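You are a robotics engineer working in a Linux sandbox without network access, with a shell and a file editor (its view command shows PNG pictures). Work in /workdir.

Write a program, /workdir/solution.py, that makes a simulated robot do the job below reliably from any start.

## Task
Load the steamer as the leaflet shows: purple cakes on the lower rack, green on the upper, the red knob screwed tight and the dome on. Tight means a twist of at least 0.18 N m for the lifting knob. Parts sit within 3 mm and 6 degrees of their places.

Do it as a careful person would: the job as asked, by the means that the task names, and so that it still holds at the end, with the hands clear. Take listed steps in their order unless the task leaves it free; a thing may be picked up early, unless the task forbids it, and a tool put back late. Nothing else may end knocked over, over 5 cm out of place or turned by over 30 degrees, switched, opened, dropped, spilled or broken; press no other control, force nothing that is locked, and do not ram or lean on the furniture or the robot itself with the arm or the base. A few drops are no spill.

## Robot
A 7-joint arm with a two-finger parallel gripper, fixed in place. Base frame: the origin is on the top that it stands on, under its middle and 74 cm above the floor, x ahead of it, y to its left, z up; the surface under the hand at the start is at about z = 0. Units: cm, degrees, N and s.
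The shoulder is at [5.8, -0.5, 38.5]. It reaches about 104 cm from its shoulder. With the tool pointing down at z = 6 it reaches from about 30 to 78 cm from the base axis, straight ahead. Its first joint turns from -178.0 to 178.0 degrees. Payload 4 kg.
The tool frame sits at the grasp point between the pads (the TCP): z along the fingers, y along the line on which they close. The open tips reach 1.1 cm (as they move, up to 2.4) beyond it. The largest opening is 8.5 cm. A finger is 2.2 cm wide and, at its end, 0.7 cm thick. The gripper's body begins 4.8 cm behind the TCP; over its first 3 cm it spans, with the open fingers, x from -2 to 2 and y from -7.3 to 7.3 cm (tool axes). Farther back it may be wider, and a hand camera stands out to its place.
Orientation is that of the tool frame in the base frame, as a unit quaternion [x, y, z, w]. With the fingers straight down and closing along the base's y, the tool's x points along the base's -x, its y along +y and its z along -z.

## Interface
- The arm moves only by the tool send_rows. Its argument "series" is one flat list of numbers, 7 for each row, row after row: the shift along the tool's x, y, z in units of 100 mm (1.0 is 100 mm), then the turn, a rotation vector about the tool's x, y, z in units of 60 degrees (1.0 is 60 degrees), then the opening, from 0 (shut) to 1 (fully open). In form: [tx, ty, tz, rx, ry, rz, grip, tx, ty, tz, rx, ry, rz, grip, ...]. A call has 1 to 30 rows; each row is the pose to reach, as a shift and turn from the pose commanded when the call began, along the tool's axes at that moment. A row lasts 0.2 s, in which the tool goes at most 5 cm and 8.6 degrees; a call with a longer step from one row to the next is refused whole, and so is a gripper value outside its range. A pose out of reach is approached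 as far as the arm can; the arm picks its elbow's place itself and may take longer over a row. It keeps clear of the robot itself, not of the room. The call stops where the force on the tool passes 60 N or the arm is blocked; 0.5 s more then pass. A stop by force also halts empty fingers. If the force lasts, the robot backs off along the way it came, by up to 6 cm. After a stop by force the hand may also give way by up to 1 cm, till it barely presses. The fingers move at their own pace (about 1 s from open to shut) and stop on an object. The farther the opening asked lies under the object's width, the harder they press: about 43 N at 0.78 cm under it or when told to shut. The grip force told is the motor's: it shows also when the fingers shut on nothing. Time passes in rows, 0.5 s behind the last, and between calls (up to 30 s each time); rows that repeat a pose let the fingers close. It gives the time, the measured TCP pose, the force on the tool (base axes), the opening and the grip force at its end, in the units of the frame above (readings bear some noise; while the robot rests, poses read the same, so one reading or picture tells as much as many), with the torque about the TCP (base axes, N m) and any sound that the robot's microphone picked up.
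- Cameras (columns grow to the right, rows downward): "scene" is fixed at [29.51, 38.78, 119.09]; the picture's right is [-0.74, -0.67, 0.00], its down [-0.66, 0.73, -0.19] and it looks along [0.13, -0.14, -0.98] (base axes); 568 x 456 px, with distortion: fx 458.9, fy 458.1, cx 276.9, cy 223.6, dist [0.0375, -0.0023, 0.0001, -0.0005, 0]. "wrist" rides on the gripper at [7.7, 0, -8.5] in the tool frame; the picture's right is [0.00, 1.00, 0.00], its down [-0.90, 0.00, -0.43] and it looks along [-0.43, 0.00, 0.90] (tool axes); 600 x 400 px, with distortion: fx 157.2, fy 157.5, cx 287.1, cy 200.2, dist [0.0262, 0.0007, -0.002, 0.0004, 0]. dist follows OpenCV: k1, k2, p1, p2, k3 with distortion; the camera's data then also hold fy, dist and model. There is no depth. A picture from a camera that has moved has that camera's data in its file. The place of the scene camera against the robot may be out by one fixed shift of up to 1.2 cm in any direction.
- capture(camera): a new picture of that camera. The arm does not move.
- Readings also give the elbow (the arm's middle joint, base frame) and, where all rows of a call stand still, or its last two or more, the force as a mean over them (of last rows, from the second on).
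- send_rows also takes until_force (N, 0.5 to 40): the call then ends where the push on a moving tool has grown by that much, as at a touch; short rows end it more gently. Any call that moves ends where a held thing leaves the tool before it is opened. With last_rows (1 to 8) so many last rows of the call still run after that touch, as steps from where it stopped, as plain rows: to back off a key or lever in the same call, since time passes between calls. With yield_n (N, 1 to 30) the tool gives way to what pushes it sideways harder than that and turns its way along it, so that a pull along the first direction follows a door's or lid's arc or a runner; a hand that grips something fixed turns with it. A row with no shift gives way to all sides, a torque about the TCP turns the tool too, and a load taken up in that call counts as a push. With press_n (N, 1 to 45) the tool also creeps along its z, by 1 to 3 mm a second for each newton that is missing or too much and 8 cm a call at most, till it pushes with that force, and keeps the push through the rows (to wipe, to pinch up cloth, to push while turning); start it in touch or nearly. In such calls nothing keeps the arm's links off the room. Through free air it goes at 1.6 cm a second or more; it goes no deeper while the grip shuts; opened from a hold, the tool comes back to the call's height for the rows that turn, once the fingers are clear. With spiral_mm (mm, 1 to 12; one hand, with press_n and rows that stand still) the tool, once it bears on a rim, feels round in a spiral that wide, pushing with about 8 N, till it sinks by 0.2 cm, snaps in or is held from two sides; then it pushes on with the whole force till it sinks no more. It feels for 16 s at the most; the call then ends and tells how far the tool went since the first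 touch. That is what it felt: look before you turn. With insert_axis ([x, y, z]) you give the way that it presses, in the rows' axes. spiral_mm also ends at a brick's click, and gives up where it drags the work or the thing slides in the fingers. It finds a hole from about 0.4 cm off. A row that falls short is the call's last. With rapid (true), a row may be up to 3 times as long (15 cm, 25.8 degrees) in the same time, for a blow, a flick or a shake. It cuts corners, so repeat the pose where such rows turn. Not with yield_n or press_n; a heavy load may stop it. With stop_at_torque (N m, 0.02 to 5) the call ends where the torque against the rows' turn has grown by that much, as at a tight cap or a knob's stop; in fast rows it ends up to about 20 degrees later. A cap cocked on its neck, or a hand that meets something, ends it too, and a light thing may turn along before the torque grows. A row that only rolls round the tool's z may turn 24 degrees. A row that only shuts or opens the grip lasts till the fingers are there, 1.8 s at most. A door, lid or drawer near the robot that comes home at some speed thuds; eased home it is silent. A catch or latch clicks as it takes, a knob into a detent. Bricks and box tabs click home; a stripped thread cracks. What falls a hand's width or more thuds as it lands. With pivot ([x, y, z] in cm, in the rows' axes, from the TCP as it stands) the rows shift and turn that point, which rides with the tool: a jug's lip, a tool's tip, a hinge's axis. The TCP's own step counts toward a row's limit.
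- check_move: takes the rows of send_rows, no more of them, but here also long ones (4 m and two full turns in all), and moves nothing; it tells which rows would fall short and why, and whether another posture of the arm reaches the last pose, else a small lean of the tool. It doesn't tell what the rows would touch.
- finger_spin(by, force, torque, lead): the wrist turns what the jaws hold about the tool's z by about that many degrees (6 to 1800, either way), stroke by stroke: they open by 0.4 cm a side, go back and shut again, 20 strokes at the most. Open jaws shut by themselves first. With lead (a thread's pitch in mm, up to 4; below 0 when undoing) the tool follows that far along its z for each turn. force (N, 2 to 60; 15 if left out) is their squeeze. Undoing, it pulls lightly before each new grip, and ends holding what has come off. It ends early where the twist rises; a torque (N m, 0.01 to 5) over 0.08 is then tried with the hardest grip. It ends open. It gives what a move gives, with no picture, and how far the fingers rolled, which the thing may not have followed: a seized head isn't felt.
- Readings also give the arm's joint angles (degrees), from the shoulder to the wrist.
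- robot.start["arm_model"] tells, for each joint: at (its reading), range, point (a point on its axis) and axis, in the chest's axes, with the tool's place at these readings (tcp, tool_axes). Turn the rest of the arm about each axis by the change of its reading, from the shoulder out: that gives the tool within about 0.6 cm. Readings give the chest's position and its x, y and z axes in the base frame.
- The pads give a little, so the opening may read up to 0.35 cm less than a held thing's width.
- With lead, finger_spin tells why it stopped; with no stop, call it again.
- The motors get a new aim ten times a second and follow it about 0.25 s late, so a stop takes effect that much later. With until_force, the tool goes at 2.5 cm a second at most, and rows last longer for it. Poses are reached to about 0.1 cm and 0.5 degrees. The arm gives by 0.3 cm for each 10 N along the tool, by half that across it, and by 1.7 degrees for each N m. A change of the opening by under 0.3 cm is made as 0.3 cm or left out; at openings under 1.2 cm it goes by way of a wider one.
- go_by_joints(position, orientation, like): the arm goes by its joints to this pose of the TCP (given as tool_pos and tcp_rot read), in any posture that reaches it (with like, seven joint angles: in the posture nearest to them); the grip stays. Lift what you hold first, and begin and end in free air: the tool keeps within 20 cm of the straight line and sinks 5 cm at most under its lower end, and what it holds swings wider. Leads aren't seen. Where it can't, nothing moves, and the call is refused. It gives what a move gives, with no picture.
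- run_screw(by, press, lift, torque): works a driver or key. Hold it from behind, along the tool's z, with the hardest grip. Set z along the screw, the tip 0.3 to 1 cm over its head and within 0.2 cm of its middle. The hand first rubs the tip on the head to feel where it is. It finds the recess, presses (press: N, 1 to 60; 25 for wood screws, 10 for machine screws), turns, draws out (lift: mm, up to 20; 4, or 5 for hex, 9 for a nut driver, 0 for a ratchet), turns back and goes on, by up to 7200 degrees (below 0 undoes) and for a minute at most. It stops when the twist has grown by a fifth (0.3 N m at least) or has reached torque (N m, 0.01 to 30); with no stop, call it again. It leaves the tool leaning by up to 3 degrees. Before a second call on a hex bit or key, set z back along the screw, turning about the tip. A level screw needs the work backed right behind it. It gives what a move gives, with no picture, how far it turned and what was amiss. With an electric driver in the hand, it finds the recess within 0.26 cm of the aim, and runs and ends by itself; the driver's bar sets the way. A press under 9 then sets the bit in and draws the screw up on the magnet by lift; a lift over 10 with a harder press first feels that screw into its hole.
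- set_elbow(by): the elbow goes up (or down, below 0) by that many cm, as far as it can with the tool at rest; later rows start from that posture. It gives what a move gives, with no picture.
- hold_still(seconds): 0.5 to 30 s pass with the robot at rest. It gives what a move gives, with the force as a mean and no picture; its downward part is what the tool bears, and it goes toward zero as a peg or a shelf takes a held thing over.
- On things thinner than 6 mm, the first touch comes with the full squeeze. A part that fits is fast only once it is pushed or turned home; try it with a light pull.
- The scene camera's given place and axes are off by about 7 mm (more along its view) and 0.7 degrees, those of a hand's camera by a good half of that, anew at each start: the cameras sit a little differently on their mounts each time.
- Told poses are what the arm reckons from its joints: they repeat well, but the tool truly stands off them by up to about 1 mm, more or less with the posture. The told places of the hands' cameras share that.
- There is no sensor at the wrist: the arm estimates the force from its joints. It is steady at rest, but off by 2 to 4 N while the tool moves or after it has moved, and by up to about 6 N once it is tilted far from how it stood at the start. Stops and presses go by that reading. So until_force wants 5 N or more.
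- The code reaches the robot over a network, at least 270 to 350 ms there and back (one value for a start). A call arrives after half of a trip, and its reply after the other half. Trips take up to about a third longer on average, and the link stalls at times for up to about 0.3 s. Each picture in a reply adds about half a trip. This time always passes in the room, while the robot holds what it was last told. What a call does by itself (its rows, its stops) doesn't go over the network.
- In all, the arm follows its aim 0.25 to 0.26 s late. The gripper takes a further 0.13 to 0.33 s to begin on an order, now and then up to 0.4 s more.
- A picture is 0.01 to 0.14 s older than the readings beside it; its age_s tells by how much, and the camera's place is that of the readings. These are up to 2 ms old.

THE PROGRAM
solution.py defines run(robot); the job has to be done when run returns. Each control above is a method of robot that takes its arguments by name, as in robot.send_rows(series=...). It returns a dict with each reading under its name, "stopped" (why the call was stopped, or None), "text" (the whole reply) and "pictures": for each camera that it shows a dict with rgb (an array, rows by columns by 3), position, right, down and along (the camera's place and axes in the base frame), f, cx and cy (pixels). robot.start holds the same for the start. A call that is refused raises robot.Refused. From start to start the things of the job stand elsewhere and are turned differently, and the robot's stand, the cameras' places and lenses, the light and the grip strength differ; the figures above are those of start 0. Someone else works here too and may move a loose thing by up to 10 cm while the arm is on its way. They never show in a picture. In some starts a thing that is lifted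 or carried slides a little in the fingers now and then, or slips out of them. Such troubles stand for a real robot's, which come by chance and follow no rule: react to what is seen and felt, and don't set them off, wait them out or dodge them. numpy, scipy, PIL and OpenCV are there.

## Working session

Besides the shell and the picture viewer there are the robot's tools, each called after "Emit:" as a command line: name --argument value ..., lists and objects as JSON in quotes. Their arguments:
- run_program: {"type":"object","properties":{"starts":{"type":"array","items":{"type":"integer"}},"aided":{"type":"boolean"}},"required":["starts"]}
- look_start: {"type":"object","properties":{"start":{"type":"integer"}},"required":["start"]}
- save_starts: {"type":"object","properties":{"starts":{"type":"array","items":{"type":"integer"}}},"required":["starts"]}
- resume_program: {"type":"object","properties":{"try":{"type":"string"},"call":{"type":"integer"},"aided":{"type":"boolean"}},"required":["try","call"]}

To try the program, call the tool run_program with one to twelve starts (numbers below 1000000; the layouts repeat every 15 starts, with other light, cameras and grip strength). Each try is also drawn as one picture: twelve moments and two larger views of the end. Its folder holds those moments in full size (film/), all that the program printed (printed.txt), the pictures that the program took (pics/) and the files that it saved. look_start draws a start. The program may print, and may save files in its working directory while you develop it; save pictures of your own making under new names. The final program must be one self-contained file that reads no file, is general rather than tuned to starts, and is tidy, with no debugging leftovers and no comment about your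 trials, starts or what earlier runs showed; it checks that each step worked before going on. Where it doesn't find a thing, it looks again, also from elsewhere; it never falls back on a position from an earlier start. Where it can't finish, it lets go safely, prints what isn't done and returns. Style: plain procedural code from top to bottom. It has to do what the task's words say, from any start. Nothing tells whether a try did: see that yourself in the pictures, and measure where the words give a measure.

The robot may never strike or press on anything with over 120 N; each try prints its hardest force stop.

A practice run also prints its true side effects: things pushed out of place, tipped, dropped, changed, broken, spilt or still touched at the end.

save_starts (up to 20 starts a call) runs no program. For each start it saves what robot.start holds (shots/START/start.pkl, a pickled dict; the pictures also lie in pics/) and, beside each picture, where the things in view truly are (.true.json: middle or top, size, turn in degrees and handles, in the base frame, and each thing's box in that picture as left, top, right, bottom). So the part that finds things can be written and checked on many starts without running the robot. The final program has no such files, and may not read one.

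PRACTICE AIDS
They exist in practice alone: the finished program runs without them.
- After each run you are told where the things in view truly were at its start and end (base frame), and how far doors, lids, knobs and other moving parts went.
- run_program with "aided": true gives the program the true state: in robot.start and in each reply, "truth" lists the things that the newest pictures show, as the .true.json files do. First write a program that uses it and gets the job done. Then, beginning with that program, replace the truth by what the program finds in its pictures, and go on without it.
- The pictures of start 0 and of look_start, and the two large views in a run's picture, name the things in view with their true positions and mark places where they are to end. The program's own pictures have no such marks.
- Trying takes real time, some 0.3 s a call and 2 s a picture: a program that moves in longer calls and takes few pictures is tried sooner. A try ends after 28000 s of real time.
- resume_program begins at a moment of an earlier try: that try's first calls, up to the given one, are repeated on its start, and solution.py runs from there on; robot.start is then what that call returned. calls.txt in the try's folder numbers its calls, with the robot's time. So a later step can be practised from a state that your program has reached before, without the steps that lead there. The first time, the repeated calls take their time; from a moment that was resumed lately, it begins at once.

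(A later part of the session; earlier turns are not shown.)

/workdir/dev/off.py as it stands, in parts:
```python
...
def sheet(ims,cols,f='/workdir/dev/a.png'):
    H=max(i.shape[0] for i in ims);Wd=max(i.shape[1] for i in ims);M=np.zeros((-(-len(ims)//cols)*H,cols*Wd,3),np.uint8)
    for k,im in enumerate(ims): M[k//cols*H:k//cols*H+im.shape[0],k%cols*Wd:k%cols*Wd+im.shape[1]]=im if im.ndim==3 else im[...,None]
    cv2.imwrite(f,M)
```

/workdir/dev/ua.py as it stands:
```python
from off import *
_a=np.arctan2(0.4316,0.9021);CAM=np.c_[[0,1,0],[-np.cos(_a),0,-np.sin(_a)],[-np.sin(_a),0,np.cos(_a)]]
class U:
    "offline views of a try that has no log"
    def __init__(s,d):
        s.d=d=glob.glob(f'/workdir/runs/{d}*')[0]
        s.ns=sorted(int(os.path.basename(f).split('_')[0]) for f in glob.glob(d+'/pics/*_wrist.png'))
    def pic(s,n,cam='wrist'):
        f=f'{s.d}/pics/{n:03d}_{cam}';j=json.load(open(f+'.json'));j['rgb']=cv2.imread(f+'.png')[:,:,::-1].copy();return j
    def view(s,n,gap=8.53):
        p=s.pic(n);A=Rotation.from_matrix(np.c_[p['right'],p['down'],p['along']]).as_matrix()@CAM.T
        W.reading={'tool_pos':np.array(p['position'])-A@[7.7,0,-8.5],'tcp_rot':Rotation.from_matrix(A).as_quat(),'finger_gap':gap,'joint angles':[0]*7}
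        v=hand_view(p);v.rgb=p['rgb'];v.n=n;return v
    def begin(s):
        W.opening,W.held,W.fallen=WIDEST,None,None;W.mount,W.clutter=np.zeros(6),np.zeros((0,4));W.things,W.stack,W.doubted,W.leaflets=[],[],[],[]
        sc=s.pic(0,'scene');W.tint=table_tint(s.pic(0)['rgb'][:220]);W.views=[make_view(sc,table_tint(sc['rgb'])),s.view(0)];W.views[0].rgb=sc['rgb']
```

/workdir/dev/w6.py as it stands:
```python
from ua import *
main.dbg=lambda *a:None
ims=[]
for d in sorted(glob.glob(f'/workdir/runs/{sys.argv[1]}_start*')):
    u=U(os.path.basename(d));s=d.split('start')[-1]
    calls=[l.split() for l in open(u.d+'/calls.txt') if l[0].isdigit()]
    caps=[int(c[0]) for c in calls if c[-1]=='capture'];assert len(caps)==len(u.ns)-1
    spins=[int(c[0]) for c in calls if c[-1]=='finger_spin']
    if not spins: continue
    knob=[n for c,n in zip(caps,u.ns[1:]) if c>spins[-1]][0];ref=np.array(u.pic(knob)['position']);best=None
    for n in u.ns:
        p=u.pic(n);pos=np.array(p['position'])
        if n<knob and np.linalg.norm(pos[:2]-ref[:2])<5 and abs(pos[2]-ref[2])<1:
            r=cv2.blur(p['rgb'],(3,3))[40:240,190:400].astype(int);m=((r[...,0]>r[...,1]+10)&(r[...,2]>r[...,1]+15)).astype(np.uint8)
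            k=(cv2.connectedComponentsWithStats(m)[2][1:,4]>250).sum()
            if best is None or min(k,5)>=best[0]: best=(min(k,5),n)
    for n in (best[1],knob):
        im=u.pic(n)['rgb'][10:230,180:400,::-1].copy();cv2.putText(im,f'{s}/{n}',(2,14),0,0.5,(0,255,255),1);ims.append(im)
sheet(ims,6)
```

Emit:
run_program --starts '[50,65,80,95,224,225,226,227,228,229,230,231]'

```text
start 50: the program ran to its end; ended at 1168 s after 524 calls; force stops 0; side effects: none; picture: runs/038_start50/film.png
truly, at the start (base frame, cm): spacer tube middle [33.4, 17.5, 1.6], turned 35.0 degrees; steaming rack middle [49.7, 36.8, 1.2], turned 107.0 degrees; purple cake cup middle [25.1, 1.9, 1.9], turned -159.0 degrees; purple cake cup middle [39.1, -9.9, 1.9], turned -85.0 degrees; purple cake cup middle [78.6, 36.3, 1.9], turned -43.0 degrees; purple cake cup middle [34.5, -2.2, 1.9], turned 18.0 degrees; purple cake cup middle [46.5, 17.5, 1.9], turned -147.0 degrees; spacer tube middle [41.5, 22.0, 1.6], turned -114.0 degrees; steaming rack middle [76.9, 16.2, 1.2], turned -132.0 degrees; green cake cup middle [62.9, 21.0, 1.9], turned 135.0 degrees; green cake cup middle [67.8, 40.7, 1.9], turned 129.0 degrees; green cake cup middle [39.7, 13.5, 1.9], turned -38.0 degrees; green cake cup middle [23.4, -25.1, 1.9], turned 136.0 degrees; green cake cup middle [102.6, 14.7, 1.9], turned -73.0 degrees; glass dome middle [47.0, -29.1, 7.6], turned -1.0 degrees; lifting knob middle [35.3, 7.9, 1.2], turned -58.0 degrees
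truly, at the end (base frame, cm): steaming rack middle [55.8, 3.5, 11.2], turned 45.0 degrees; purple cake cup middle [55.0, 9.1, 5.3], turned -133.0 degrees; steaming rack middle [55.9, 3.6, 5.8], turned -135.0 degrees; green cake cup middle [58.4, 8.5, 10.7], turned 46.0 degrees; green cake cup middle [61.4, 2.6, 10.7], turned 44.0 degrees; green cake cup middle [50.8, 1.0, 10.7], turned -134.0 degrees; green cake cup middle [51.9, 7.5, 10.7], turned -135.0 degrees; green cake cup middle [56.7, -2.0, 10.7], turned -135.0 degrees; glass dome middle [55.9, 3.5, 11.0], turned 39.0 degrees; steamer pan middle [55.8, 3.6, 6.7], turned -135.0 degrees; leaflet middle [81.6, -10.0, 13.3], turned -135.0 degrees
The steamer is loaded.

start 65: the program ran to its end; ended at 1202 s after 527 calls; force stops 0; side effects: none; picture: runs/038_start65/film.png
truly, at the start (base frame, cm): spacer tube middle [33.4, 17.5, 1.6], turned 35.0 degrees; steaming rack middle [49.7, 36.8, 1.2], turned 107.0 degrees; purple cake cup middle [25.1, 1.9, 1.9], turned -159.0 degrees; purple cake cup middle [39.1, -9.9, 1.9], turned -85.0 degrees; purple cake cup middle [78.6, 36.3, 1.9], turned -43.0 degrees; purple cake cup middle [34.5, -2.2, 1.9], turned 18.0 degrees; purple cake cup middle [46.5, 17.5, 1.9], turned -147.0 degrees; spacer tube middle [41.5, 22.0, 1.6], turned -114.0 degrees; steaming rack middle [76.9, 16.2, 1.2], turned -132.0 degrees; green cake cup middle [62.9, 21.0, 1.9], turned 135.0 degrees; green cake cup middle [67.8, 40.7, 1.9], turned 129.0 degrees; green cake cup middle [39.7, 13.5, 1.9], turned -38.0 degrees; green cake cup middle [23.4, -25.1, 1.9], turned 136.0 degrees; green cake cup middle [102.6, 14.7, 1.9], turned -73.0 degrees;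 glass dome middle [47.0, -29.1, 7.6], turned -1.0 degrees; lifting knob middle [35.3, 7.9, 1.2], turned -58.0 degrees
truly, at the end (base frame, cm): steaming rack middle [55.9, 3.6, 11.2], turned 45.0 degrees; purple cake cup middle [50.4, 4.5, 5.3], turned -133.0 degrees; purple cake cup middle [60.9, 6.1, 5.3], turned 46.0 degrees; purple cake cup middle [55.2, 9.0, 5.3], turned -136.0 degrees; steaming rack middle [56.0, 3.7, 5.8], turned -136.0 degrees; green cake cup middle [58.5, 8.5, 10.7], turned 45.0 degrees; green cake cup middle [61.5, 2.7, 10.7], turned 47.0 degrees; green cake cup middle [50.9, 1.1, 10.7], turned -134.0 degrees; green cake cup middle [52.0, 7.5, 10.7], turned -134.0 degrees; green cake cup middle [56.8, -1.9, 10.7], turned -134.0 degrees; glass dome middle [55.9, 3.8, 11.0], turned 38.0 degrees; lifting knob middle [55.9, 3.6, 13.6], turned -123.0 degrees; steamer pan middle [55.9, 3.6, 6.7], turned -135.0 degrees; leaflet middle [81.8, -9.8, 13.3], turned -135.0 degrees
The steamer is loaded.

start 80: the program ran to its end; ended at 1146 s after 509 calls; force stops 0; side effects: none; picture: runs/038_start80/film.png
truly, at the start (base frame, cm): spacer tube middle [33.4, 17.5, 1.6], turned 35.0 degrees; steaming rack middle [49.7, 36.8, 1.2], turned 107.0 degrees; purple cake cup middle [25.1, 1.9, 1.9], turned -159.0 degrees; purple cake cup middle [39.1, -9.9, 1.9], turned -85.0 degrees; purple cake cup middle [78.6, 36.3, 1.9], turned -43.0 degrees; purple cake cup middle [34.5, -2.2, 1.9], turned 18.0 degrees; purple cake cup middle [46.5, 17.5, 1.9], turned -147.0 degrees; spacer tube middle [41.5, 22.0, 1.6], turned -114.0 degrees; steaming rack middle [76.9, 16.2, 1.2], turned -132.0 degrees; green cake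 cup middle [62.9, 21.0, 1.9], turned 135.0 degrees; green cake cup middle [67.8, 40.7, 1.9], turned 129.0 degrees; green cake cup middle [39.7, 13.5, 1.9], turned -38.0 degrees; green cake cup middle [23.4, -25.1, 1.9], turned 136.0 degrees; green cake cup middle [102.6, 14.7, 1.9], turned -73.0 degrees; glass dome middle [47.0, -29.1, 7.6], turned -1.0 degrees; lifting knob middle [35.3, 7.9, 1.2], turned -58.0 degrees
truly, at the end (base frame, cm): steaming rack middle [55.8, 3.6, 11.2], turned 45.0 degrees; purple cake cup middle [50.3, 4.5, 5.3], turned -136.0 degrees; purple cake cup middle [60.9, 6.1, 5.3], turned 45.0 degrees; purple cake cup middle [54.9, 9.2, 5.3], turned -133.0 degrees; steaming rack middle [55.9, 3.6, 5.8], turned -135.0 degrees; green cake cup middle [58.5, 8.6, 10.7], turned 45.0 degrees; green cake cup middle [61.4, 2.7, 10.7], turned 44.0 degrees; green cake cup middle [50.9, 1.1, 10.7], turned -134.0 degrees; green cake cup middle [51.9, 7.5, 10.7], turned -134.0 degrees; green cake cup middle [56.7, -2.0, 10.7], turned -136.0 degrees; glass dome middle [56.0, 3.6, 11.0], turned 38.0 degrees; lifting knob middle [55.9, 3.6, 13.6], turned -118.0 degrees; steamer pan middle [55.9, 3.6, 6.7], turned -135.0 degrees; leaflet middle [81.7, -9.9, 13.3], turned -135.0 degrees
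The steamer is loaded.

start 95: the program ran to its end; ended at 1130 s after 517 calls; force stops 0; side effects: none; picture: runs/038_start95/film.png
truly, at the start (base frame, cm): spacer tube middle [33.4, 17.5, 1.6], turned 35.0 degrees; steaming rack middle [49.7, 36.8, 1.2], turned 107.0 degrees; purple cake cup middle [25.1, 1.9, 1.9], turned -159.0 degrees; purple cake cup middle [39.1, -10.0, 1.9], turned -85.0 degrees; purple cake cup middle [78.6, 36.2, 1.9], turned -43.0 degrees; purple cake cup middle [34.5, -2.2, 1.9], turned 18.0 degrees; purple cake cup middle [46.5, 17.5, 1.9], turned -148.0 degrees; spacer tube middle [41.5, 22.0, 1.6], turned -114.0 degrees; steaming rack middle [76.9, 16.2, 1.2], turned -132.0 degrees; green cake cup middle [62.9, 21.0, 1.9], turned 135.0 degrees; green cake cup middle [67.9, 40.6, 1.9], turned 129.0 degrees; green cake cup middle [39.7, 13.5, 1.9], turned -38.0 degrees; green cake cup middle [23.3, -25.1, 1.9], turned 136.0 degrees; green cake cup middle [102.7, 14.6, 1.9], turned -73.0 degrees; glass dome middle [47.0, -29.1, 7.6], turned -1.0 degrees; lifting knob middle [35.3, 7.9, 1.2], turned -58.0 degrees
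truly, at the end (base frame, cm): steaming rack middle [55.8, 3.5, 11.2], turned 45.0 degrees; purple cake cup middle [50.4, 4.5, 5.3], turned -135.0 degrees; purple cake cup middle [55.1, 9.1, 5.3], turned -135.0 degrees; steaming rack middle [55.9, 3.6, 5.8], turned -136.0 degrees; green cake cup middle [58.4, 8.5, 10.7], turned 46.0 degrees; green cake cup middle [61.4, 2.6, 10.7], turned 45.0 degrees; green cake cup middle [50.8, 1.1, 10.7], turned -136.0 degrees; green cake cup middle [51.9, 7.5, 10.7], turned -135.0 degrees; green cake cup middle [56.6, -2.1, 10.7], turned -136.0 degrees; glass dome middle [55.9, 3.5, 11.0], turned 39.0 degrees; lifting knob middle [55.9, 3.5, 13.6], turned -118.0 degrees; steamer pan middle [55.9, 3.5, 6.7], turned -135.0 degrees; leaflet middle [81.8, -9.8, 13.3], turned -135.0 degrees
The steamer is loaded.

start 224: the program ran to its end; ended at 1093 s after 500 calls; force stops 0; side effects: none; picture: runs/038_start224/film.png
truly, at the start (base frame, cm): spacer tube middle [41.7, 16.6, 1.6], turned 27.0 degrees; steaming rack middle [50.8, 36.4, 1.2], turned -38.0 degrees; purple cake cup middle [28.6, 0.6, 1.9], turned 173.0 degrees; purple cake cup middle [40.4, -16.5, 1.9], turned -119.0 degrees; purple cake cup middle [66.5, 44.9, 1.9], turned -91.0 degrees; purple cake cup middle [35.3, -10.2, 1.9], turned -108.0 degrees; purple cake cup middle [32.9, 10.2, 1.9], turned -95.0 degrees; spacer tube middle [60.8, -11.5, 1.6], turned 166.0 degrees; steaming rack middle [74.5, 11.2, 1.2], turned -135.0 degrees; green cake cup middle [69.0, 28.3, 1.9], turned -112.0 degrees; green cake cup middle [77.8, 26.3, 1.9], turned -151.0 degrees; green cake cup middle [23.0, -13.8, 1.9], turned -13.0 degrees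; green cake cup middle [16.8, -23.3, 1.9], turned 129.0 degrees; green cake cup middle [60.6, 25.0, 1.9], turned 104.0 degrees; glass dome middle [47.3, -30.5, 7.6], turned -131.0 degrees; lifting knob middle [37.0, 21.7, 1.2], turned -94.0 degrees
truly, at the end (base frame, cm): steaming rack middle [52.4, 0.1, 11.2], turned -98.0 degrees; purple cake cup middle [51.4, 5.5, 5.3], turned -134.0 degrees; steaming rack middle [52.4, 0.1, 5.8], turned -135.0 degrees; green cake cup middle [58.0, -0.8, 10.7], turned -134.0 degrees; green cake cup middle [48.4, 3.9, 10.7], turned -135.0 degrees; green cake cup middle [47.5, -2.6, 10.7], turned 44.0 degrees; green cake cup middle [53.4, -5.5, 10.7], turned -134.0 degrees; green cake cup middle [54.9, 4.9, 10.7], turned 46.0 degrees; glass dome middle [52.4, 0.0, 11.0], turned -94.0 degrees; steamer pan middle [52.3, 0.0, 6.7], turned -135.0 degrees; leaflet middle [77.8, -13.7, 13.3], turned -135.0 degrees
The steamer is loaded.

start 225: the program ran to its end; ended at 1131 s after 522 calls; force stops 0; side effects: none; picture: runs/038_start225/film.png
truly, at the start (base frame, cm): spacer tube middle [44.9, 20.1, 1.6], turned 22.0 degrees; steaming rack middle [60.6, 30.6, 1.2], turned -132.0 degrees; purple cake cup middle [35.0, 24.5, 1.9], turned 173.0 degrees; purple cake cup middle [30.2, 9.6, 1.9], turned -36.0 degrees; purple cake cup middle [82.8, 41.1, 1.9], turned 161.0 degrees; purple cake cup middle [33.2, 0.7, 1.9], turned 55.0 degrees; purple cake cup middle [24.2, -24.3, 1.9], turned 102.0 degrees; spacer tube middle [64.9, 0.6, 1.6], turned 74.0 degrees; steaming rack middle [74.5, 18.2, 1.2], turned -135.0 degrees; green cake cup middle [38.4, 37.6, 1.9], turned 73.0 degrees; green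 cake cup middle [97.1, 18.4, 1.9], turned 28.0 degrees; green cake cup middle [20.6, 4.3, 1.9], turned -157.0 degrees; green cake cup middle [28.6, -11.7, 1.9], turned -52.0 degrees; green cake cup middle [86.7, 27.6, 1.9], turned 59.0 degrees; glass dome middle [44.5, -20.6, 7.6], turned -130.0 degrees; lifting knob middle [39.5, 17.7, 1.2], turned -143.0 degrees
truly, at the end (base frame, cm): steaming rack middle [52.4, 7.1, 11.2], turned -171.0 degrees; purple cake cup middle [51.4, 12.6, 5.3], turned 45.0 degrees; steaming rack middle [52.4, 7.2, 5.8], turned -135.0 degrees; green cake cup middle [57.8, 6.3, 10.7], turned 45.0 degrees; green cake cup middle [53.2, 1.7, 10.7], turned 45.0 degrees; green cake cup middle [47.4, 4.6, 10.7], turned -136.0 degrees; green cake cup middle [54.9, 12.1, 10.7], turned 45.0 degrees; green cake cup middle [48.3, 11.0, 10.7], turned 45.0 degrees; glass dome middle [52.4, 7.2, 11.0], turned -93.0 degrees; steamer pan middle [52.3, 7.1, 6.7], turned -135.0 degrees; leaflet middle [78.3, -6.1, 13.3], turned -135.0 degrees
The steamer is loaded.

start 226: the program ran to its end; ended at 1180 s after 578 calls; force stops 0; side effects: none; picture: runs/038_start226/film.png
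truly, at the start (base frame, cm): spacer tube middle [57.2, -11.4, 1.6], turned -143.0 degrees; steaming rack middle [67.2, -25.3, 1.2], turned 178.0 degrees; purple cake cup middle [30.9, -21.1, 1.9], turned 166.0 degrees; purple cake cup middle [12.7, -23.3, 1.9], turned -98.0 degrees; purple cake cup middle [83.2, -32.7, 1.9], turned -95.0 degrees; purple cake cup middle [49.5, -20.0, 1.9], turned 2.0 degrees; purple cake cup middle [39.8, -9.3, 1.9], turned 44.0 degrees; spacer tube middle [18.3, -21.5, 1.6], turned -174.0 degrees; steaming rack middle [66.0, -44.1, 1.2], turned 179.0 degrees; green cake cup middle [75.8, -7.8, 1.9], turned -163.0 degrees; green cake cup middle [82.6, -52.4, 1.9], turned -115.0 degrees; green cake cup middle [23.7, -18.1, 1.9], turned -179.0 degrees; green cake cup middle [0.4, -32.7, 1.9], turned 0.0 degrees; green cake cup middle [81.6, -44.4, 1.9], turned -91.0 degrees; glass dome middle [14.9, -52.0, 7.6], turned 148.0 degrees; lifting knob middle [46.6, -14.2, 1.2], turned -84.0 degrees
truly, at the end (base frame, cm): steaming rack middle [42.1, -37.0, 11.2], turned 144.0 degrees; steaming rack middle [42.0, -36.9, 5.8], turned 180.0 degrees; green cake cup middle [45.2, -41.5, 10.7], turned 179.0 degrees; green cake cup middle [36.7, -35.2, 10.7], turned -180.0 degrees; green cake cup middle [42.0, -31.3, 10.7], turned -180.0 degrees; green cake cup middle [47.3, -35.1, 10.7], turned 2.0 degrees; green cake cup middle [38.7, -41.5, 10.7], turned 180.0 degrees; glass dome middle [42.0, -37.1, 11.0], turned -177.0 degrees; steamer pan middle [41.9, -36.9, 6.7], turned 180.0 degrees; leaflet middle [51.0, -64.7, 13.3], turned 180.0 degrees
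The steamer is loaded.

start 227: the program ran to its end; ended at 1269 s after 597 calls; force stops 0; side effects: none; picture: runs/038_start227/film.png
truly, at the start (base frame, cm): spacer tube middle [39.7, 27.4, 1.6], turned -72.0 degrees; steaming rack middle [57.0, 28.7, 1.2], turned -135.0 degrees; purple cake cup middle [23.3, 18.4, 1.9], turned -132.0 degrees; purple cake cup middle [33.8, 18.1, 1.9], turned 56.0 degrees; purple cake cup middle [48.9, 42.0, 1.9], turned 115.0 degrees; purple cake cup middle [22.7, 2.6, 1.9], turned 161.0 degrees; purple cake cup middle [25.7, -15.2, 1.9], turned -127.0 degrees; spacer tube middle [45.3, 20.2, 1.6], turned -17.0 degrees; steaming rack middle [69.7, 14.8, 1.2], turned -131.0 degrees; green cake cup middle [66.9, 39.2, 1.9], turned -137.0 degrees; green cake cup middle [74.7, 31.5, 1.9], turned 177.0 degrees; green cake cup middle [15.4, -4.9, 1.9], turned -40.0 degrees; green cake cup middle [19.2, -29.8, 1.9], turned 126.0 degrees; green cake cup middle [63.4, 50.5, 1.9], turned 104.0 degrees; glass dome middle [38.6, -22.6, 7.6], turned -132.0 degrees; lifting knob middle [30.7, -5.8, 1.2], turned -67.0 degrees
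truly, at the end (base frame, cm): steaming rack middle [48.8, 3.5, 11.2], turned -171.0 degrees; purple cake cup middle [47.9, 9.1, 5.3], turned 46.0 degrees; purple cake cup middle [43.2, 4.4, 5.3], turned -133.0 degrees; steaming rack middle [48.8, 3.6, 5.8], turned -135.0 degrees; green cake cup middle [54.2, 2.6, 10.7], turned -135.0 degrees; green cake cup middle [43.7, 1.0, 10.7], turned -134.0 degrees; green cake cup middle [51.3, 8.6, 10.7], turned 45.0 degrees; green cake cup middle [44.9, 7.6, 10.7], turned -134.0 degrees; green cake cup middle [49.6, -2.0, 10.7], turned 48.0 degrees; glass dome middle [48.9, 3.6, 11.0], turned -94.0 degrees; lifting knob middle [48.8, 3.5, 13.6], turned -98.0 degrees; steamer pan middle [48.8, 3.5, 6.7], turned -135.0 degrees; leaflet middle [74.7, -9.7, 13.3], turned -135.0 degrees
Trouble: the fingers did not get hold of the green cake.
The steamer is loaded.

start 228: the program ran to its end; ended at 1276 s after 614 calls; force stops 0; side effects: none; picture: runs/038_start228/film.png
truly, at the start (base frame, cm): spacer tube middle [24.1, 22.2, 1.6], turned -90.0 degrees; steaming rack middle [64.0, 42.9, 1.2], turned -135.0 degrees; purple cake cup middle [42.1, 29.3, 1.9], turned -172.0 degrees; purple cake cup middle [32.1, 5.2, 1.9], turned -116.0 degrees; purple cake cup middle [73.7, 58.4, 1.9], turned -161.0 degrees; purple cake cup middle [33.1, 18.2, 1.9], turned 169.0 degrees; purple cake cup middle [38.6, 36.3, 1.9], turned 139.0 degrees; spacer tube middle [51.7, 38.6, 1.6], turned -55.0 degrees; steaming rack middle [77.6, 29.3, 1.2], turned -138.0 degrees; green cake cup middle [55.3, 53.6, 1.9], turned -118.0 degrees; green cake cup middle [90.0, 40.7, 1.9], turned -143.0 degrees; green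 cake cup middle [25.2, -12.5, 1.9], turned 130.0 degrees; green cake cup middle [29.9, -3.9, 1.9], turned -2.0 degrees; green cake cup middle [82.1, 46.6, 1.9], turned -120.0 degrees; glass dome middle [44.8, -12.7, 7.6], turned 134.0 degrees; lifting knob middle [39.9, 8.2, 1.2], turned 160.0 degrees
truly, at the end (base frame, cm): steaming rack middle [56.0, 17.8, 11.2], turned -171.0 degrees; purple cake cup middle [54.8, 23.2, 5.3], turned -134.0 degrees; steaming rack middle [55.9, 17.8, 5.8], turned -134.0 degrees; green cake cup middle [50.9, 15.2, 10.7], turned -137.0 degrees; green cake cup middle [52.0, 21.7, 10.7], turned -137.0 degrees; green cake cup middle [56.6, 12.2, 10.7], turned -135.0 degrees; green cake cup middle [58.5, 22.7, 10.7], turned -136.0 degrees; green cake cup middle [61.4, 16.8, 10.7], turned -135.0 degrees; glass dome middle [56.0, 17.7, 11.0], turned 171.0 degrees; lifting knob middle [55.9, 17.7, 13.6], turned 112.0 degrees; steamer pan middle [55.9, 17.7, 6.7], turned -135.0 degrees; leaflet middle [83.1, 5.3, 13.3], turned -136.0 degrees
Trouble: the cake does not go into its hole.
The steamer is loaded.

start 229: the program ran to its end; ended at 1281 s after 596 calls; force stops 0; side effects: none; picture: runs/038_start229/film.png
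truly, at the start (base frame, cm): spacer tube middle [33.2, 0.5, 1.6], turned 58.0 degrees; steaming rack middle [50.8, 14.6, 1.2], turned -135.0 degrees; purple cake cup middle [17.3, 5.2, 1.9], turned -54.0 degrees; purple cake cup middle [27.0, -24.7, 1.9], turned 53.0 degrees; purple cake cup middle [52.8, 35.8, 1.9], turned 59.0 degrees; purple cake cup middle [30.3, 5.7, 1.9], turned 35.0 degrees; spacer tube middle [63.7, 24.6, 1.6], turned -163.0 degrees; steaming rack middle [63.2, 0.7, 1.2], turned -137.0 degrees; green cake cup middle [73.6, 24.1, 1.9], turned -118.0 degrees; green cake cup middle [79.0, 7.6, 1.9], turned -171.0 degrees; green cake cup middle [16.7, -31.1, 1.9], turned -45.0 degrees; green cake cup middle [1.6, -27.1, 1.9], turned -107.0 degrees; green cake cup middle [68.7, 14.0, 1.9], turned 37.0 degrees; glass dome middle [33.5, -42.2, 7.6], turned 127.0 degrees; lifting knob middle [24.2, 16.0, 1.2], turned 153.0 degrees; leaflet middle [67.7, -23.8, 13.3], turned -135.0 degrees
truly, at the end (base frame, cm): steaming rack middle [41.8, -10.6, 11.2], turned -172.0 degrees; purple cake cup middle [40.9, -5.0, 5.3], turned 45.0 degrees; steaming rack middle [41.7, -10.6, 5.8], turned -136.0 degrees; green cake cup middle [42.5, -16.2, 10.7], turned -135.0 degrees; green cake cup middle [47.2, -11.6, 10.7], turned -137.0 degrees; green cake cup middle [44.3, -5.7, 10.7], turned 45.0 degrees; green cake cup middle [37.8, -6.6, 10.7], turned 44.0 degrees; green cake cup middle [36.7, -13.2, 10.7], turned 44.0 degrees; glass dome middle [41.8, -10.6, 11.0], turned 173.0 degrees; steamer pan middle [41.7, -10.6, 6.7], turned -135.0 degrees; leaflet middle [67.7, -23.8, 13.3], turned -135.0 degrees
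Trouble: the cake does not go into its hole.
The steamer is loaded.

start 230: the program ran to its end; ended at 1178 s after 527 calls; force stops 0; side effects: none; picture: runs/038_start230/film.png
truly, at the start (base frame, cm): spacer tube middle [33.4, 17.5, 1.6], turned 35.0 degrees; steaming rack middle [49.7, 36.8, 1.2], turned 107.0 degrees; purple cake cup middle [25.1, 1.9, 1.9], turned -159.0 degrees; purple cake cup middle [39.1, -9.9, 1.9], turned -85.0 degrees; purple cake cup middle [78.6, 36.3, 1.9], turned -43.0 degrees; purple cake cup middle [34.5, -2.2, 1.9], turned 18.0 degrees; purple cake cup middle [46.5, 17.5, 1.9], turned -147.0 degrees; spacer tube middle [41.5, 22.0, 1.6], turned -114.0 degrees; steaming rack middle [76.9, 16.2, 1.2], turned -132.0 degrees; green cake cup middle [62.9, 21.0, 1.9], turned 135.0 degrees; green cake cup middle [67.8, 40.7, 1.9], turned 129.0 degrees; green cake cup middle [39.7, 13.5, 1.9], turned -38.0 degrees; green cake cup middle [23.4, -25.1, 1.9], turned 136.0 degrees; green cake cup middle [102.6, 14.7, 1.9], turned -73.0 degrees; glass dome middle [47.0, -29.1, 7.6], turned -1.0 degrees; lifting knob middle [35.3, 7.9, 1.2], turned -58.0 degrees
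truly, at the end (base frame, cm): steaming rack middle [55.7, 3.6, 11.2], turned 44.0 degrees; purple cake cup middle [50.3, 4.6, 5.3], turned -136.0 degrees; purple cake cup middle [60.9, 6.2, 5.3], turned 44.0 degrees; purple cake cup middle [55.0, 9.2, 5.3], turned -134.0 degrees; steaming rack middle [55.9, 3.7, 5.8], turned -136.0 degrees; green cake cup middle [58.4, 8.6, 10.7], turned 45.0 degrees; green cake cup middle [61.3, 2.7, 10.7], turned 46.0 degrees; green cake cup middle [50.8, 1.1, 10.7], turned -135.0 degrees; green cake cup middle [51.9, 7.7, 10.7], turned -136.0 degrees; green cake cup middle [56.6, -2.0, 10.7], turned -137.0 degrees; glass dome middle [55.9, 3.7, 11.0], turned 39.0 degrees; lifting knob middle [55.8, 3.7, 13.6], turned -120.0 degrees; steamer pan middle [55.8, 3.7, 6.7], turned -136.0 degrees; leaflet middle [81.7, -9.9, 13.3], turned -135.0 degrees
The steamer is loaded.

start 231: the program ran to its end; ended at 1161 s after 531 calls; force stops 0; side effects: none; picture: runs/038_start231/film.png
truly, at the start (base frame, cm): spacer tube middle [39.8, -21.3, 1.6], turned -52.0 degrees; steaming rack middle [57.6, -25.2, 1.2], turned 178.0 degrees; purple cake cup middle [3.1, -26.0, 1.9], turned 85.0 degrees; purple cake cup middle [18.0, -22.0, 1.9], turned 115.0 degrees; purple cake cup middle [69.7, -41.5, 1.9], turned 158.0 degrees; purple cake cup middle [26.5, -12.1, 1.9], turned -111.0 degrees; purple cake cup middle [9.7, -30.3, 1.9], turned -2.0 degrees; spacer tube middle [33.0, -17.1, 1.6], turned -126.0 degrees; steaming rack middle [55.6, -44.8, 1.2], turned -180.0 degrees; green cake cup middle [49.9, -10.0, 1.9], turned 30.0 degrees; green cake cup middle [69.8, -49.4, 1.9], turned 21.0 degrees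; green cake cup middle [-4.0, -24.8, 1.9], turned 12.0 degrees; green cake cup middle [10.0, -37.5, 1.9], turned 119.0 degrees; green cake cup middle [64.8, -11.4, 1.9], turned 10.0 degrees; glass dome middle [-1.0, -54.0, 7.6], turned -1.0 degrees; lifting knob middle [16.2, -48.4, 1.2], turned -88.0 degrees
truly, at the end (base frame, cm): steaming rack middle [32.0, -37.0, 11.2], turned 145.0 degrees; steaming rack middle [32.0, -36.9, 5.8], turned -179.0 degrees; green cake cup middle [28.7, -41.5, 10.7], turned 1.0 degrees; green cake cup middle [26.6, -35.2, 10.7], turned 1.0 degrees; green cake cup middle [37.2, -35.2, 10.7], turned -1.0 degrees; green cake cup middle [31.9, -31.3, 10.7], turned -179.0 degrees; green cake cup middle [35.2, -41.5, 10.7], turned 1.0 degrees; glass dome middle [32.1, -37.0, 11.0], turned 46.0 degrees; steamer pan middle [32.0, -37.0, 6.7], turned -180.0 degrees; leaflet middle [41.0, -64.7, 13.3], turned -180.0 degrees
The steamer is loaded.
```

```bash
cd /workdir/dev; cat > w7.py <<'F'
from ua import *
main.dbg=lambda *a:None
for s in (227,228,229):
    u=U(f'038_start{s}');u.begin()
    calls=[l.split() for l in open(u.d+'/calls.txt') if l[0].isdigit()]
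    caps=[int(c[0]) for c in calls if c[-1]=='capture']
    print(s,[(n,c,*np.round(u.view(n).hand).astype(int).tolist()) for c,n in zip(caps,u.ns[1:]) if c>150])
F
python3 w7.py | fold -w 220; python3 w6.py 038
```

```text
227 [(189, 156, 34, 16, 8, 20, -20), (198, 164, 34, 16, 8, 30, 0), (206, 171, 48, -4, 19, 83, 0), (209, 174, 46, -1, 11, 83, 0), (215, 180, 48, -4, 17, 84, 0), (223, 187, 24, 19, 8, 47, 0), (233, 196, 43, -2, 19, 45, 0),
 (236, 199, 54, 6, 11, 45, 0), (243, 205, 45, 0, 17, 44, 0), (265, 225, 26, -15, 8, 257, 40), (280, 239, 9, -32, 8, 204, 40), (298, 256, 8, -32, 8, -86, 0), (309, 266, 43, 8, 19, -39, 0), (312, 269, 43, 4, 11, -39, 0), (
319, 275, 43, 8, 18, -39, 0), (324, 280, 49, 42, 8, 44, 0), (331, 287, 42, 7, 18, -25, 0), (335, 290, 53, 0, 11, -25, 0), (341, 296, 44, 6, 17, -25, 0), (345, 300, 40, 27, 8, 39, 0), (353, 307, 41, 3, 19, 5, 0), (355, 30
9, 49, 4, 19, 5, 0), (362, 316, 41, 3, 17, 5, 0), (366, 320, 57, 29, 8, 30, 0), (372, 325, 57, 29, 8, 29, 0), (375, 328, 37, 6, 18, -13, 0), (377, 330, 49, 3, 18, -13, 0), (381, 334, 49, 3, 13, -13, 0), (385, 338, 41, 5,
 18, -13, 0), (390, 342, 16, -5, 8, -8, -30), (400, 352, 34, 17, 8, 80, -30), (410, 361, 34, 16, 8, 30, 0), (417, 368, 42, 0, 19, 29, 0), (420, 371, 51, 8, 17, 29, 0), (426, 377, 44, 1, 17, 29, 0), (431, 381, 74, 31, 8, 
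25, 10), (437, 387, 66, 26, 8, 14, 9), (444, 394, 66, 26, 8, 23, 0), (453, 402, 48, -4, 18, 83, 0), (456, 405, 44, 1, 17, 83, 0), (462, 411, 48, -4, 18, 82, 0), (466, 415, 67, 39, 8, 33, 0), (473, 422, 43, -1, 19, 35, 0)
, (477, 425, 54, 3, 17, 35, 0), (483, 431, 44, 0, 18, 35, 0), (488, 436, 19, -30, 8, -66, 0), (499, 446, 22, 29, 31, 60, -10), (502, 449, 34, 17, 31, 30, -10), (504, 451, 39, 0, 31, 0, -10), (506, 453, 35, -17, 31, -30, 
-10), (508, 455, 22, -29, 31, -60, -10), (510, 457, 6, -27, 31, -90, -10), (512, 459, 35, -50, 31, -60, 19), (516, 463, 56, -29, 31, -30, 20), (518, 465, 64, 0, 31, 0, 20), (520, 467, 56, 29, 31, 30, 20), (522, 469, 35, 
50, 31, 60, 20), (530, 476, 25, -37, 8, -62, 0), (539, 485, 43, -1, 19, 35, 0), (542, 488, 45, 7, 17, 34, 0), (548, 494, 43, -1, 18, 36, 0), (553, 498, 63, 50, 8, 42, 10), (559, 504, 56, 42, 8, 30, 10), (567, 512, 56, 42
, 8, 40, 0), (574, 519, 41, 5, 18, -7, 0), (577, 522, 50, -2, 17, -7, 0), (584, 528, 41, 4, 17, -6, 0), (592, 536, 50, -2, 17, -5, 0), (598, 542, 41, 4, 18, -7, 0), (603, 547, 31, -6, 8, -13, 0), (611, 555, 42, 5, 18, -1
5, 0), (613, 557, 49, 3, 18, -15, 0), (635, 575, 41, 5, 18, -15, 0), (636, 576, 42, 5, 18, -15, 0), (640, 580, 39, -23, 20, -35, 0), (647, 587, 49, 3, 32, 4, 0), (656, 596, 49, 3, 24, 5, 0)]
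228 [(187, 154, 33, 18, 8, 34, 0), (195, 161, 56, 10, 18, 89, 0), (198, 164, 53, 13, 11, 90, 0), (204, 170, 56, 10, 17, 90, 0), (209, 174, 39, 36, 8, 38, 0), (219, 183, 50, 22, 18, -38, 0), (222, 186, 61, 20, 11, -38, 0)
, (228, 192, 50, 22, 18, -36, 0), (235, 198, 32, 5, 8, 11, 0), (243, 206, 49, 19, 19, -8, 0), (247, 209, 50, 18, 11, -8, 0), (253, 215, 49, 19, 18, -9, 0), (257, 219, 73, 58, 8, 31, 40), (270, 231, 47, 45, 8, 37, 40), (2
80, 240, 48, 46, 8, 57, 0), (288, 247, 54, 10, 19, 76, 0), (291, 250, 60, 14, 11, 76, 0), (298, 257, 40, 26, 8, 87, 1), (309, 267, 40, 26, 8, 27, 0), (316, 274, 49, 15, 19, 19, 0), (320, 277, 60, 14, 11, 19, 0), (326, 28
3, 49, 16, 18, 14, 0), (332, 289, 24, 22, 8, 51, 0), (340, 296, 49, 15, 19, 20, 0), (342, 298, 56, 18, 19, 19, 1), (349, 305, 49, 15, 17, 19, 0), (354, 309, 64, 43, 8, 36, 1), (359, 314, 64, 43, 8, 36, 0), (362, 317, 44,
 18, 18, 0, 0), (364, 319, 56, 18, 18, 0, 0), (370, 324, 56, 18, 13, 0, 0), (374, 328, 48, 18, 18, 0, 0), (383, 337, 30, -4, 8, 91, 10), (411, 363, 30, -22, 8, 187, 10), (425, 377, 30, -22, 8, -43, 0), (444, 395, 56, 10,
 19, 90, 0), (447, 398, 59, 23, 17, 89, 0), (453, 404, 56, 13, 18, 91, 0), (458, 408, 55, 53, 8, 47, 0), (465, 415, 49, 14, 19, 30, 0), (468, 418, 51, 15, 17, 30, 0), (474, 424, 50, 14, 18, 32, 0), (479, 428, 81, 46, 8, 
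21, 40), (487, 436, 59, 36, 8, 24, 40), (497, 446, 60, 36, 8, 34, 0), (505, 453, 49, 15, 19, 17, 0), (508, 456, 61, 17, 17, 17, 1), (514, 462, 51, 16, 18, 17, 0), (518, 466, 89, 40, 8, 19, 45), (529, 476, 59, 36, 8, -6, 
46), (544, 491, 60, 36, 8, 33, 0), (552, 499, 53, 11, 19, 68, 0), (556, 502, 52, 22, 17, 68, 1), (562, 508, 53, 11, 18, 65, 0), (573, 519, 25, -13, 8, 267, -10), (582, 528, 30, -22, 8, -22, -10), (591, 536, 30, -22, 8, -
43, 0), (605, 550, 49, 20, 19, -19, 0), (608, 553, 57, 12, 17, -18, 0), (614, 559, 49, 20, 17, -17, 0), (619, 563, 40, 8, 8, 14, 0), (626, 570, 48, 18, 18, -1, 0), (628, 572, 56, 18, 18, -1, 0), (650, 591, 48, 18, 17, -1
, 0), (651, 592, 48, 18, 18, -1, 0), (655, 596, 45, -13, 20, -18, 0), (663, 604, 56, 18, 32, 19, 0), (672, 613, 56, 18, 23, 19, 0)]
229 [(192, 157, 34, 16, 8, 20, -19), (200, 165, 34, 16, 8, 9, 0), (209, 173, 35, -8, 19, -18, 0), (213, 176, 41, -5, 11, -18, 0), (219, 182, 35, -8, 18, -19, 0), (225, 187, 30, 6, 8, 13, 0), (247, 208, 34, 16, 8, 260, 11
), (264, 223, 34, 16, 8, 29, 0), (272, 231, 37, -17, 19, 53, 0), (276, 234, 39, -16, 11, 53, 0), (282, 240, 37, -17, 18, 53, 0), (286, 244, 27, -25, 8, -49, 0), (295, 252, 36, -6, 18, -39, 0), (298, 255, 47, -8, 11, -39,
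 0), (306, 262, 60, -6, 7, -16, 1), (314, 270, 60, -6, 8, -6, 0), (322, 277, 35, -8, 19, -22, 0), (325, 280, 47, -8, 11, -22, 0), (331, 286, 36, -7, 18, -30, 0), (336, 290, 18, 5, 8, 24, -30), (343, 297, 35, 16, 8, 20, -
30), (351, 305, 34, 16, 8, 30, 0), (359, 312, 37, -5, 18, -48, 0), (362, 315, 36, -10, 11, -48, 0), (368, 321, 37, -5, 17, -46, 0), (373, 325, 53, 36, 8, 37, 0), (382, 334, 34, -12, 18, 13, 0), (385, 337, 46, -15, 11, 13
, 0), (392, 343, 35, -12, 18, 12, 0), (396, 347, 64, 25, 8, 23, 0), (404, 354, 35, -8, 19, -16, 0), (406, 356, 42, -11, 19, -16, 0), (413, 363, 35, -9, 17, -16, 0), (419, 369, 51, 15, 8, 18, 0), (424, 374, 51, 15, 8, 18,
 0), (431, 380, 30, -8, 19, -14, 0), (434, 383, 42, -11, 19, -14, 1), (439, 388, 42, -11, 14, -14, 0), (444, 393, 35, -9, 18, -14, 0), (449, 397, 17, -31, 8, -71, 0), (456, 404, 35, -13, 19, 19, 0), (459, 407, 44, -6, 17
, 20, 0), (465, 413, 36, -12, 18, 18, 0), (470, 417, 69, 14, 8, 13, 0), (477, 424, 35, -13, 18, 21, 0), (480, 427, 37, -13, 17, 22, 0), (486, 433, 35, -13, 18, 20, 0), (490, 437, 79, 8, 8, 6, 10), (497, 443, 70, 8, 8, -3
, 10), (504, 450, 70, 8, 8, 7, 0), (511, 457, 37, -17, 18, 52, 0), (514, 460, 47, -11, 17, 52, 0), (521, 466, 37, -16, 18, 52, 0), (532, 477, 2, -27, 8, 261, 0), (540, 485, 37, -17, 19, 54, 0), (544, 488, 38, -7, 17, 53,
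 0), (550, 494, 37, -17, 18, 54, 0), (555, 499, 74, 24, 8, -10, 0), (562, 506, 35, -7, 18, -29, 0), (565, 509, 43, -16, 17, -28, 0), (572, 515, 36, -7, 18, -28, 0), (579, 522, 24, 16, 8, -59, 10), (586, 529, 30, 22, 8, -
88, 10), (601, 543, 30, 22, 8, 42, 0), (609, 551, 36, -6, 18, -36, 0), (611, 553, 42, -11, 18, -37, 0), (634, 573, 36, -6, 18, -37, 0), (635, 574, 36, -6, 18, -37, 0), (639, 578, 34, -43, 20, -57, 0), (647, 586, 42, -10,
 32, -16, 0), (657, 595, 42, -11, 24, -16, 0)]
```

View /workdir/dev/a.png

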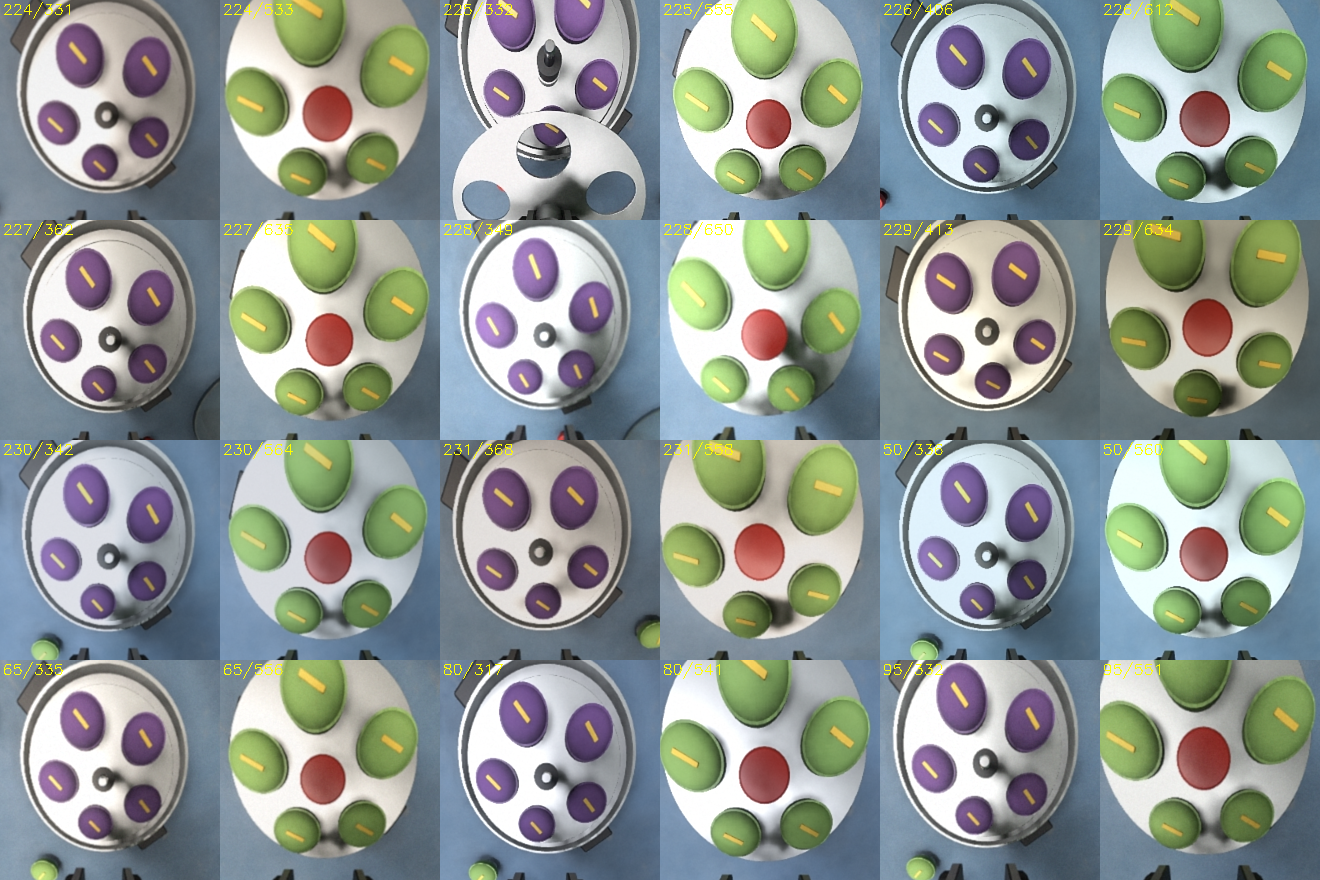

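```bash
cd /workdir/dev; cat > w8.py <<'F'
from ua import *
main.dbg=lambda *a:None
ims=[]
for s,ns in ((228,(288,291,298,316,320,326)),(229,(295,298,306,322,325,331)),(227,(488,508,512,530))):
    u=U(f'038_start{s}')
    for n in ns:
        im=u.pic(n)['rgb'][20:340,140:440,::-1].copy();cv2.putText(im,f'{s}/{n}',(2,14),0,0.5,(0,255,255),1);ims.append(im)
sheet(ims,6)
F
python3 w8.py; sed -n 247,258p ../runs/038_start228/calls.txt; echo; sed -n 252,263p ../runs/038_start229/calls.txt
```

```text
247 442.3 s capture
248 444.2 s send_rows
249 445.6 s send_rows
250 445.9 s capture
251 447.4 s send_rows
252 449.7 s send_rows
253 451.3 s send_rows
254 456.5 s send_rows
255 459.8 s send_rows
256 461.8 s send_rows
257 462.1 s capture
258 464.6 s send_rows

252 454.3 s capture
253 456.8 s send_rows
254 458.2 s send_rows
255 458.5 s capture
256 460.1 s send_rows
257 462.1 s send_rows
258 463.6 s send_rows
259 468.9 s send_rows
260 471.2 s send_rows
261 473.2 s send_rows
262 473.6 s capture
263 476.2 s send_rows
```

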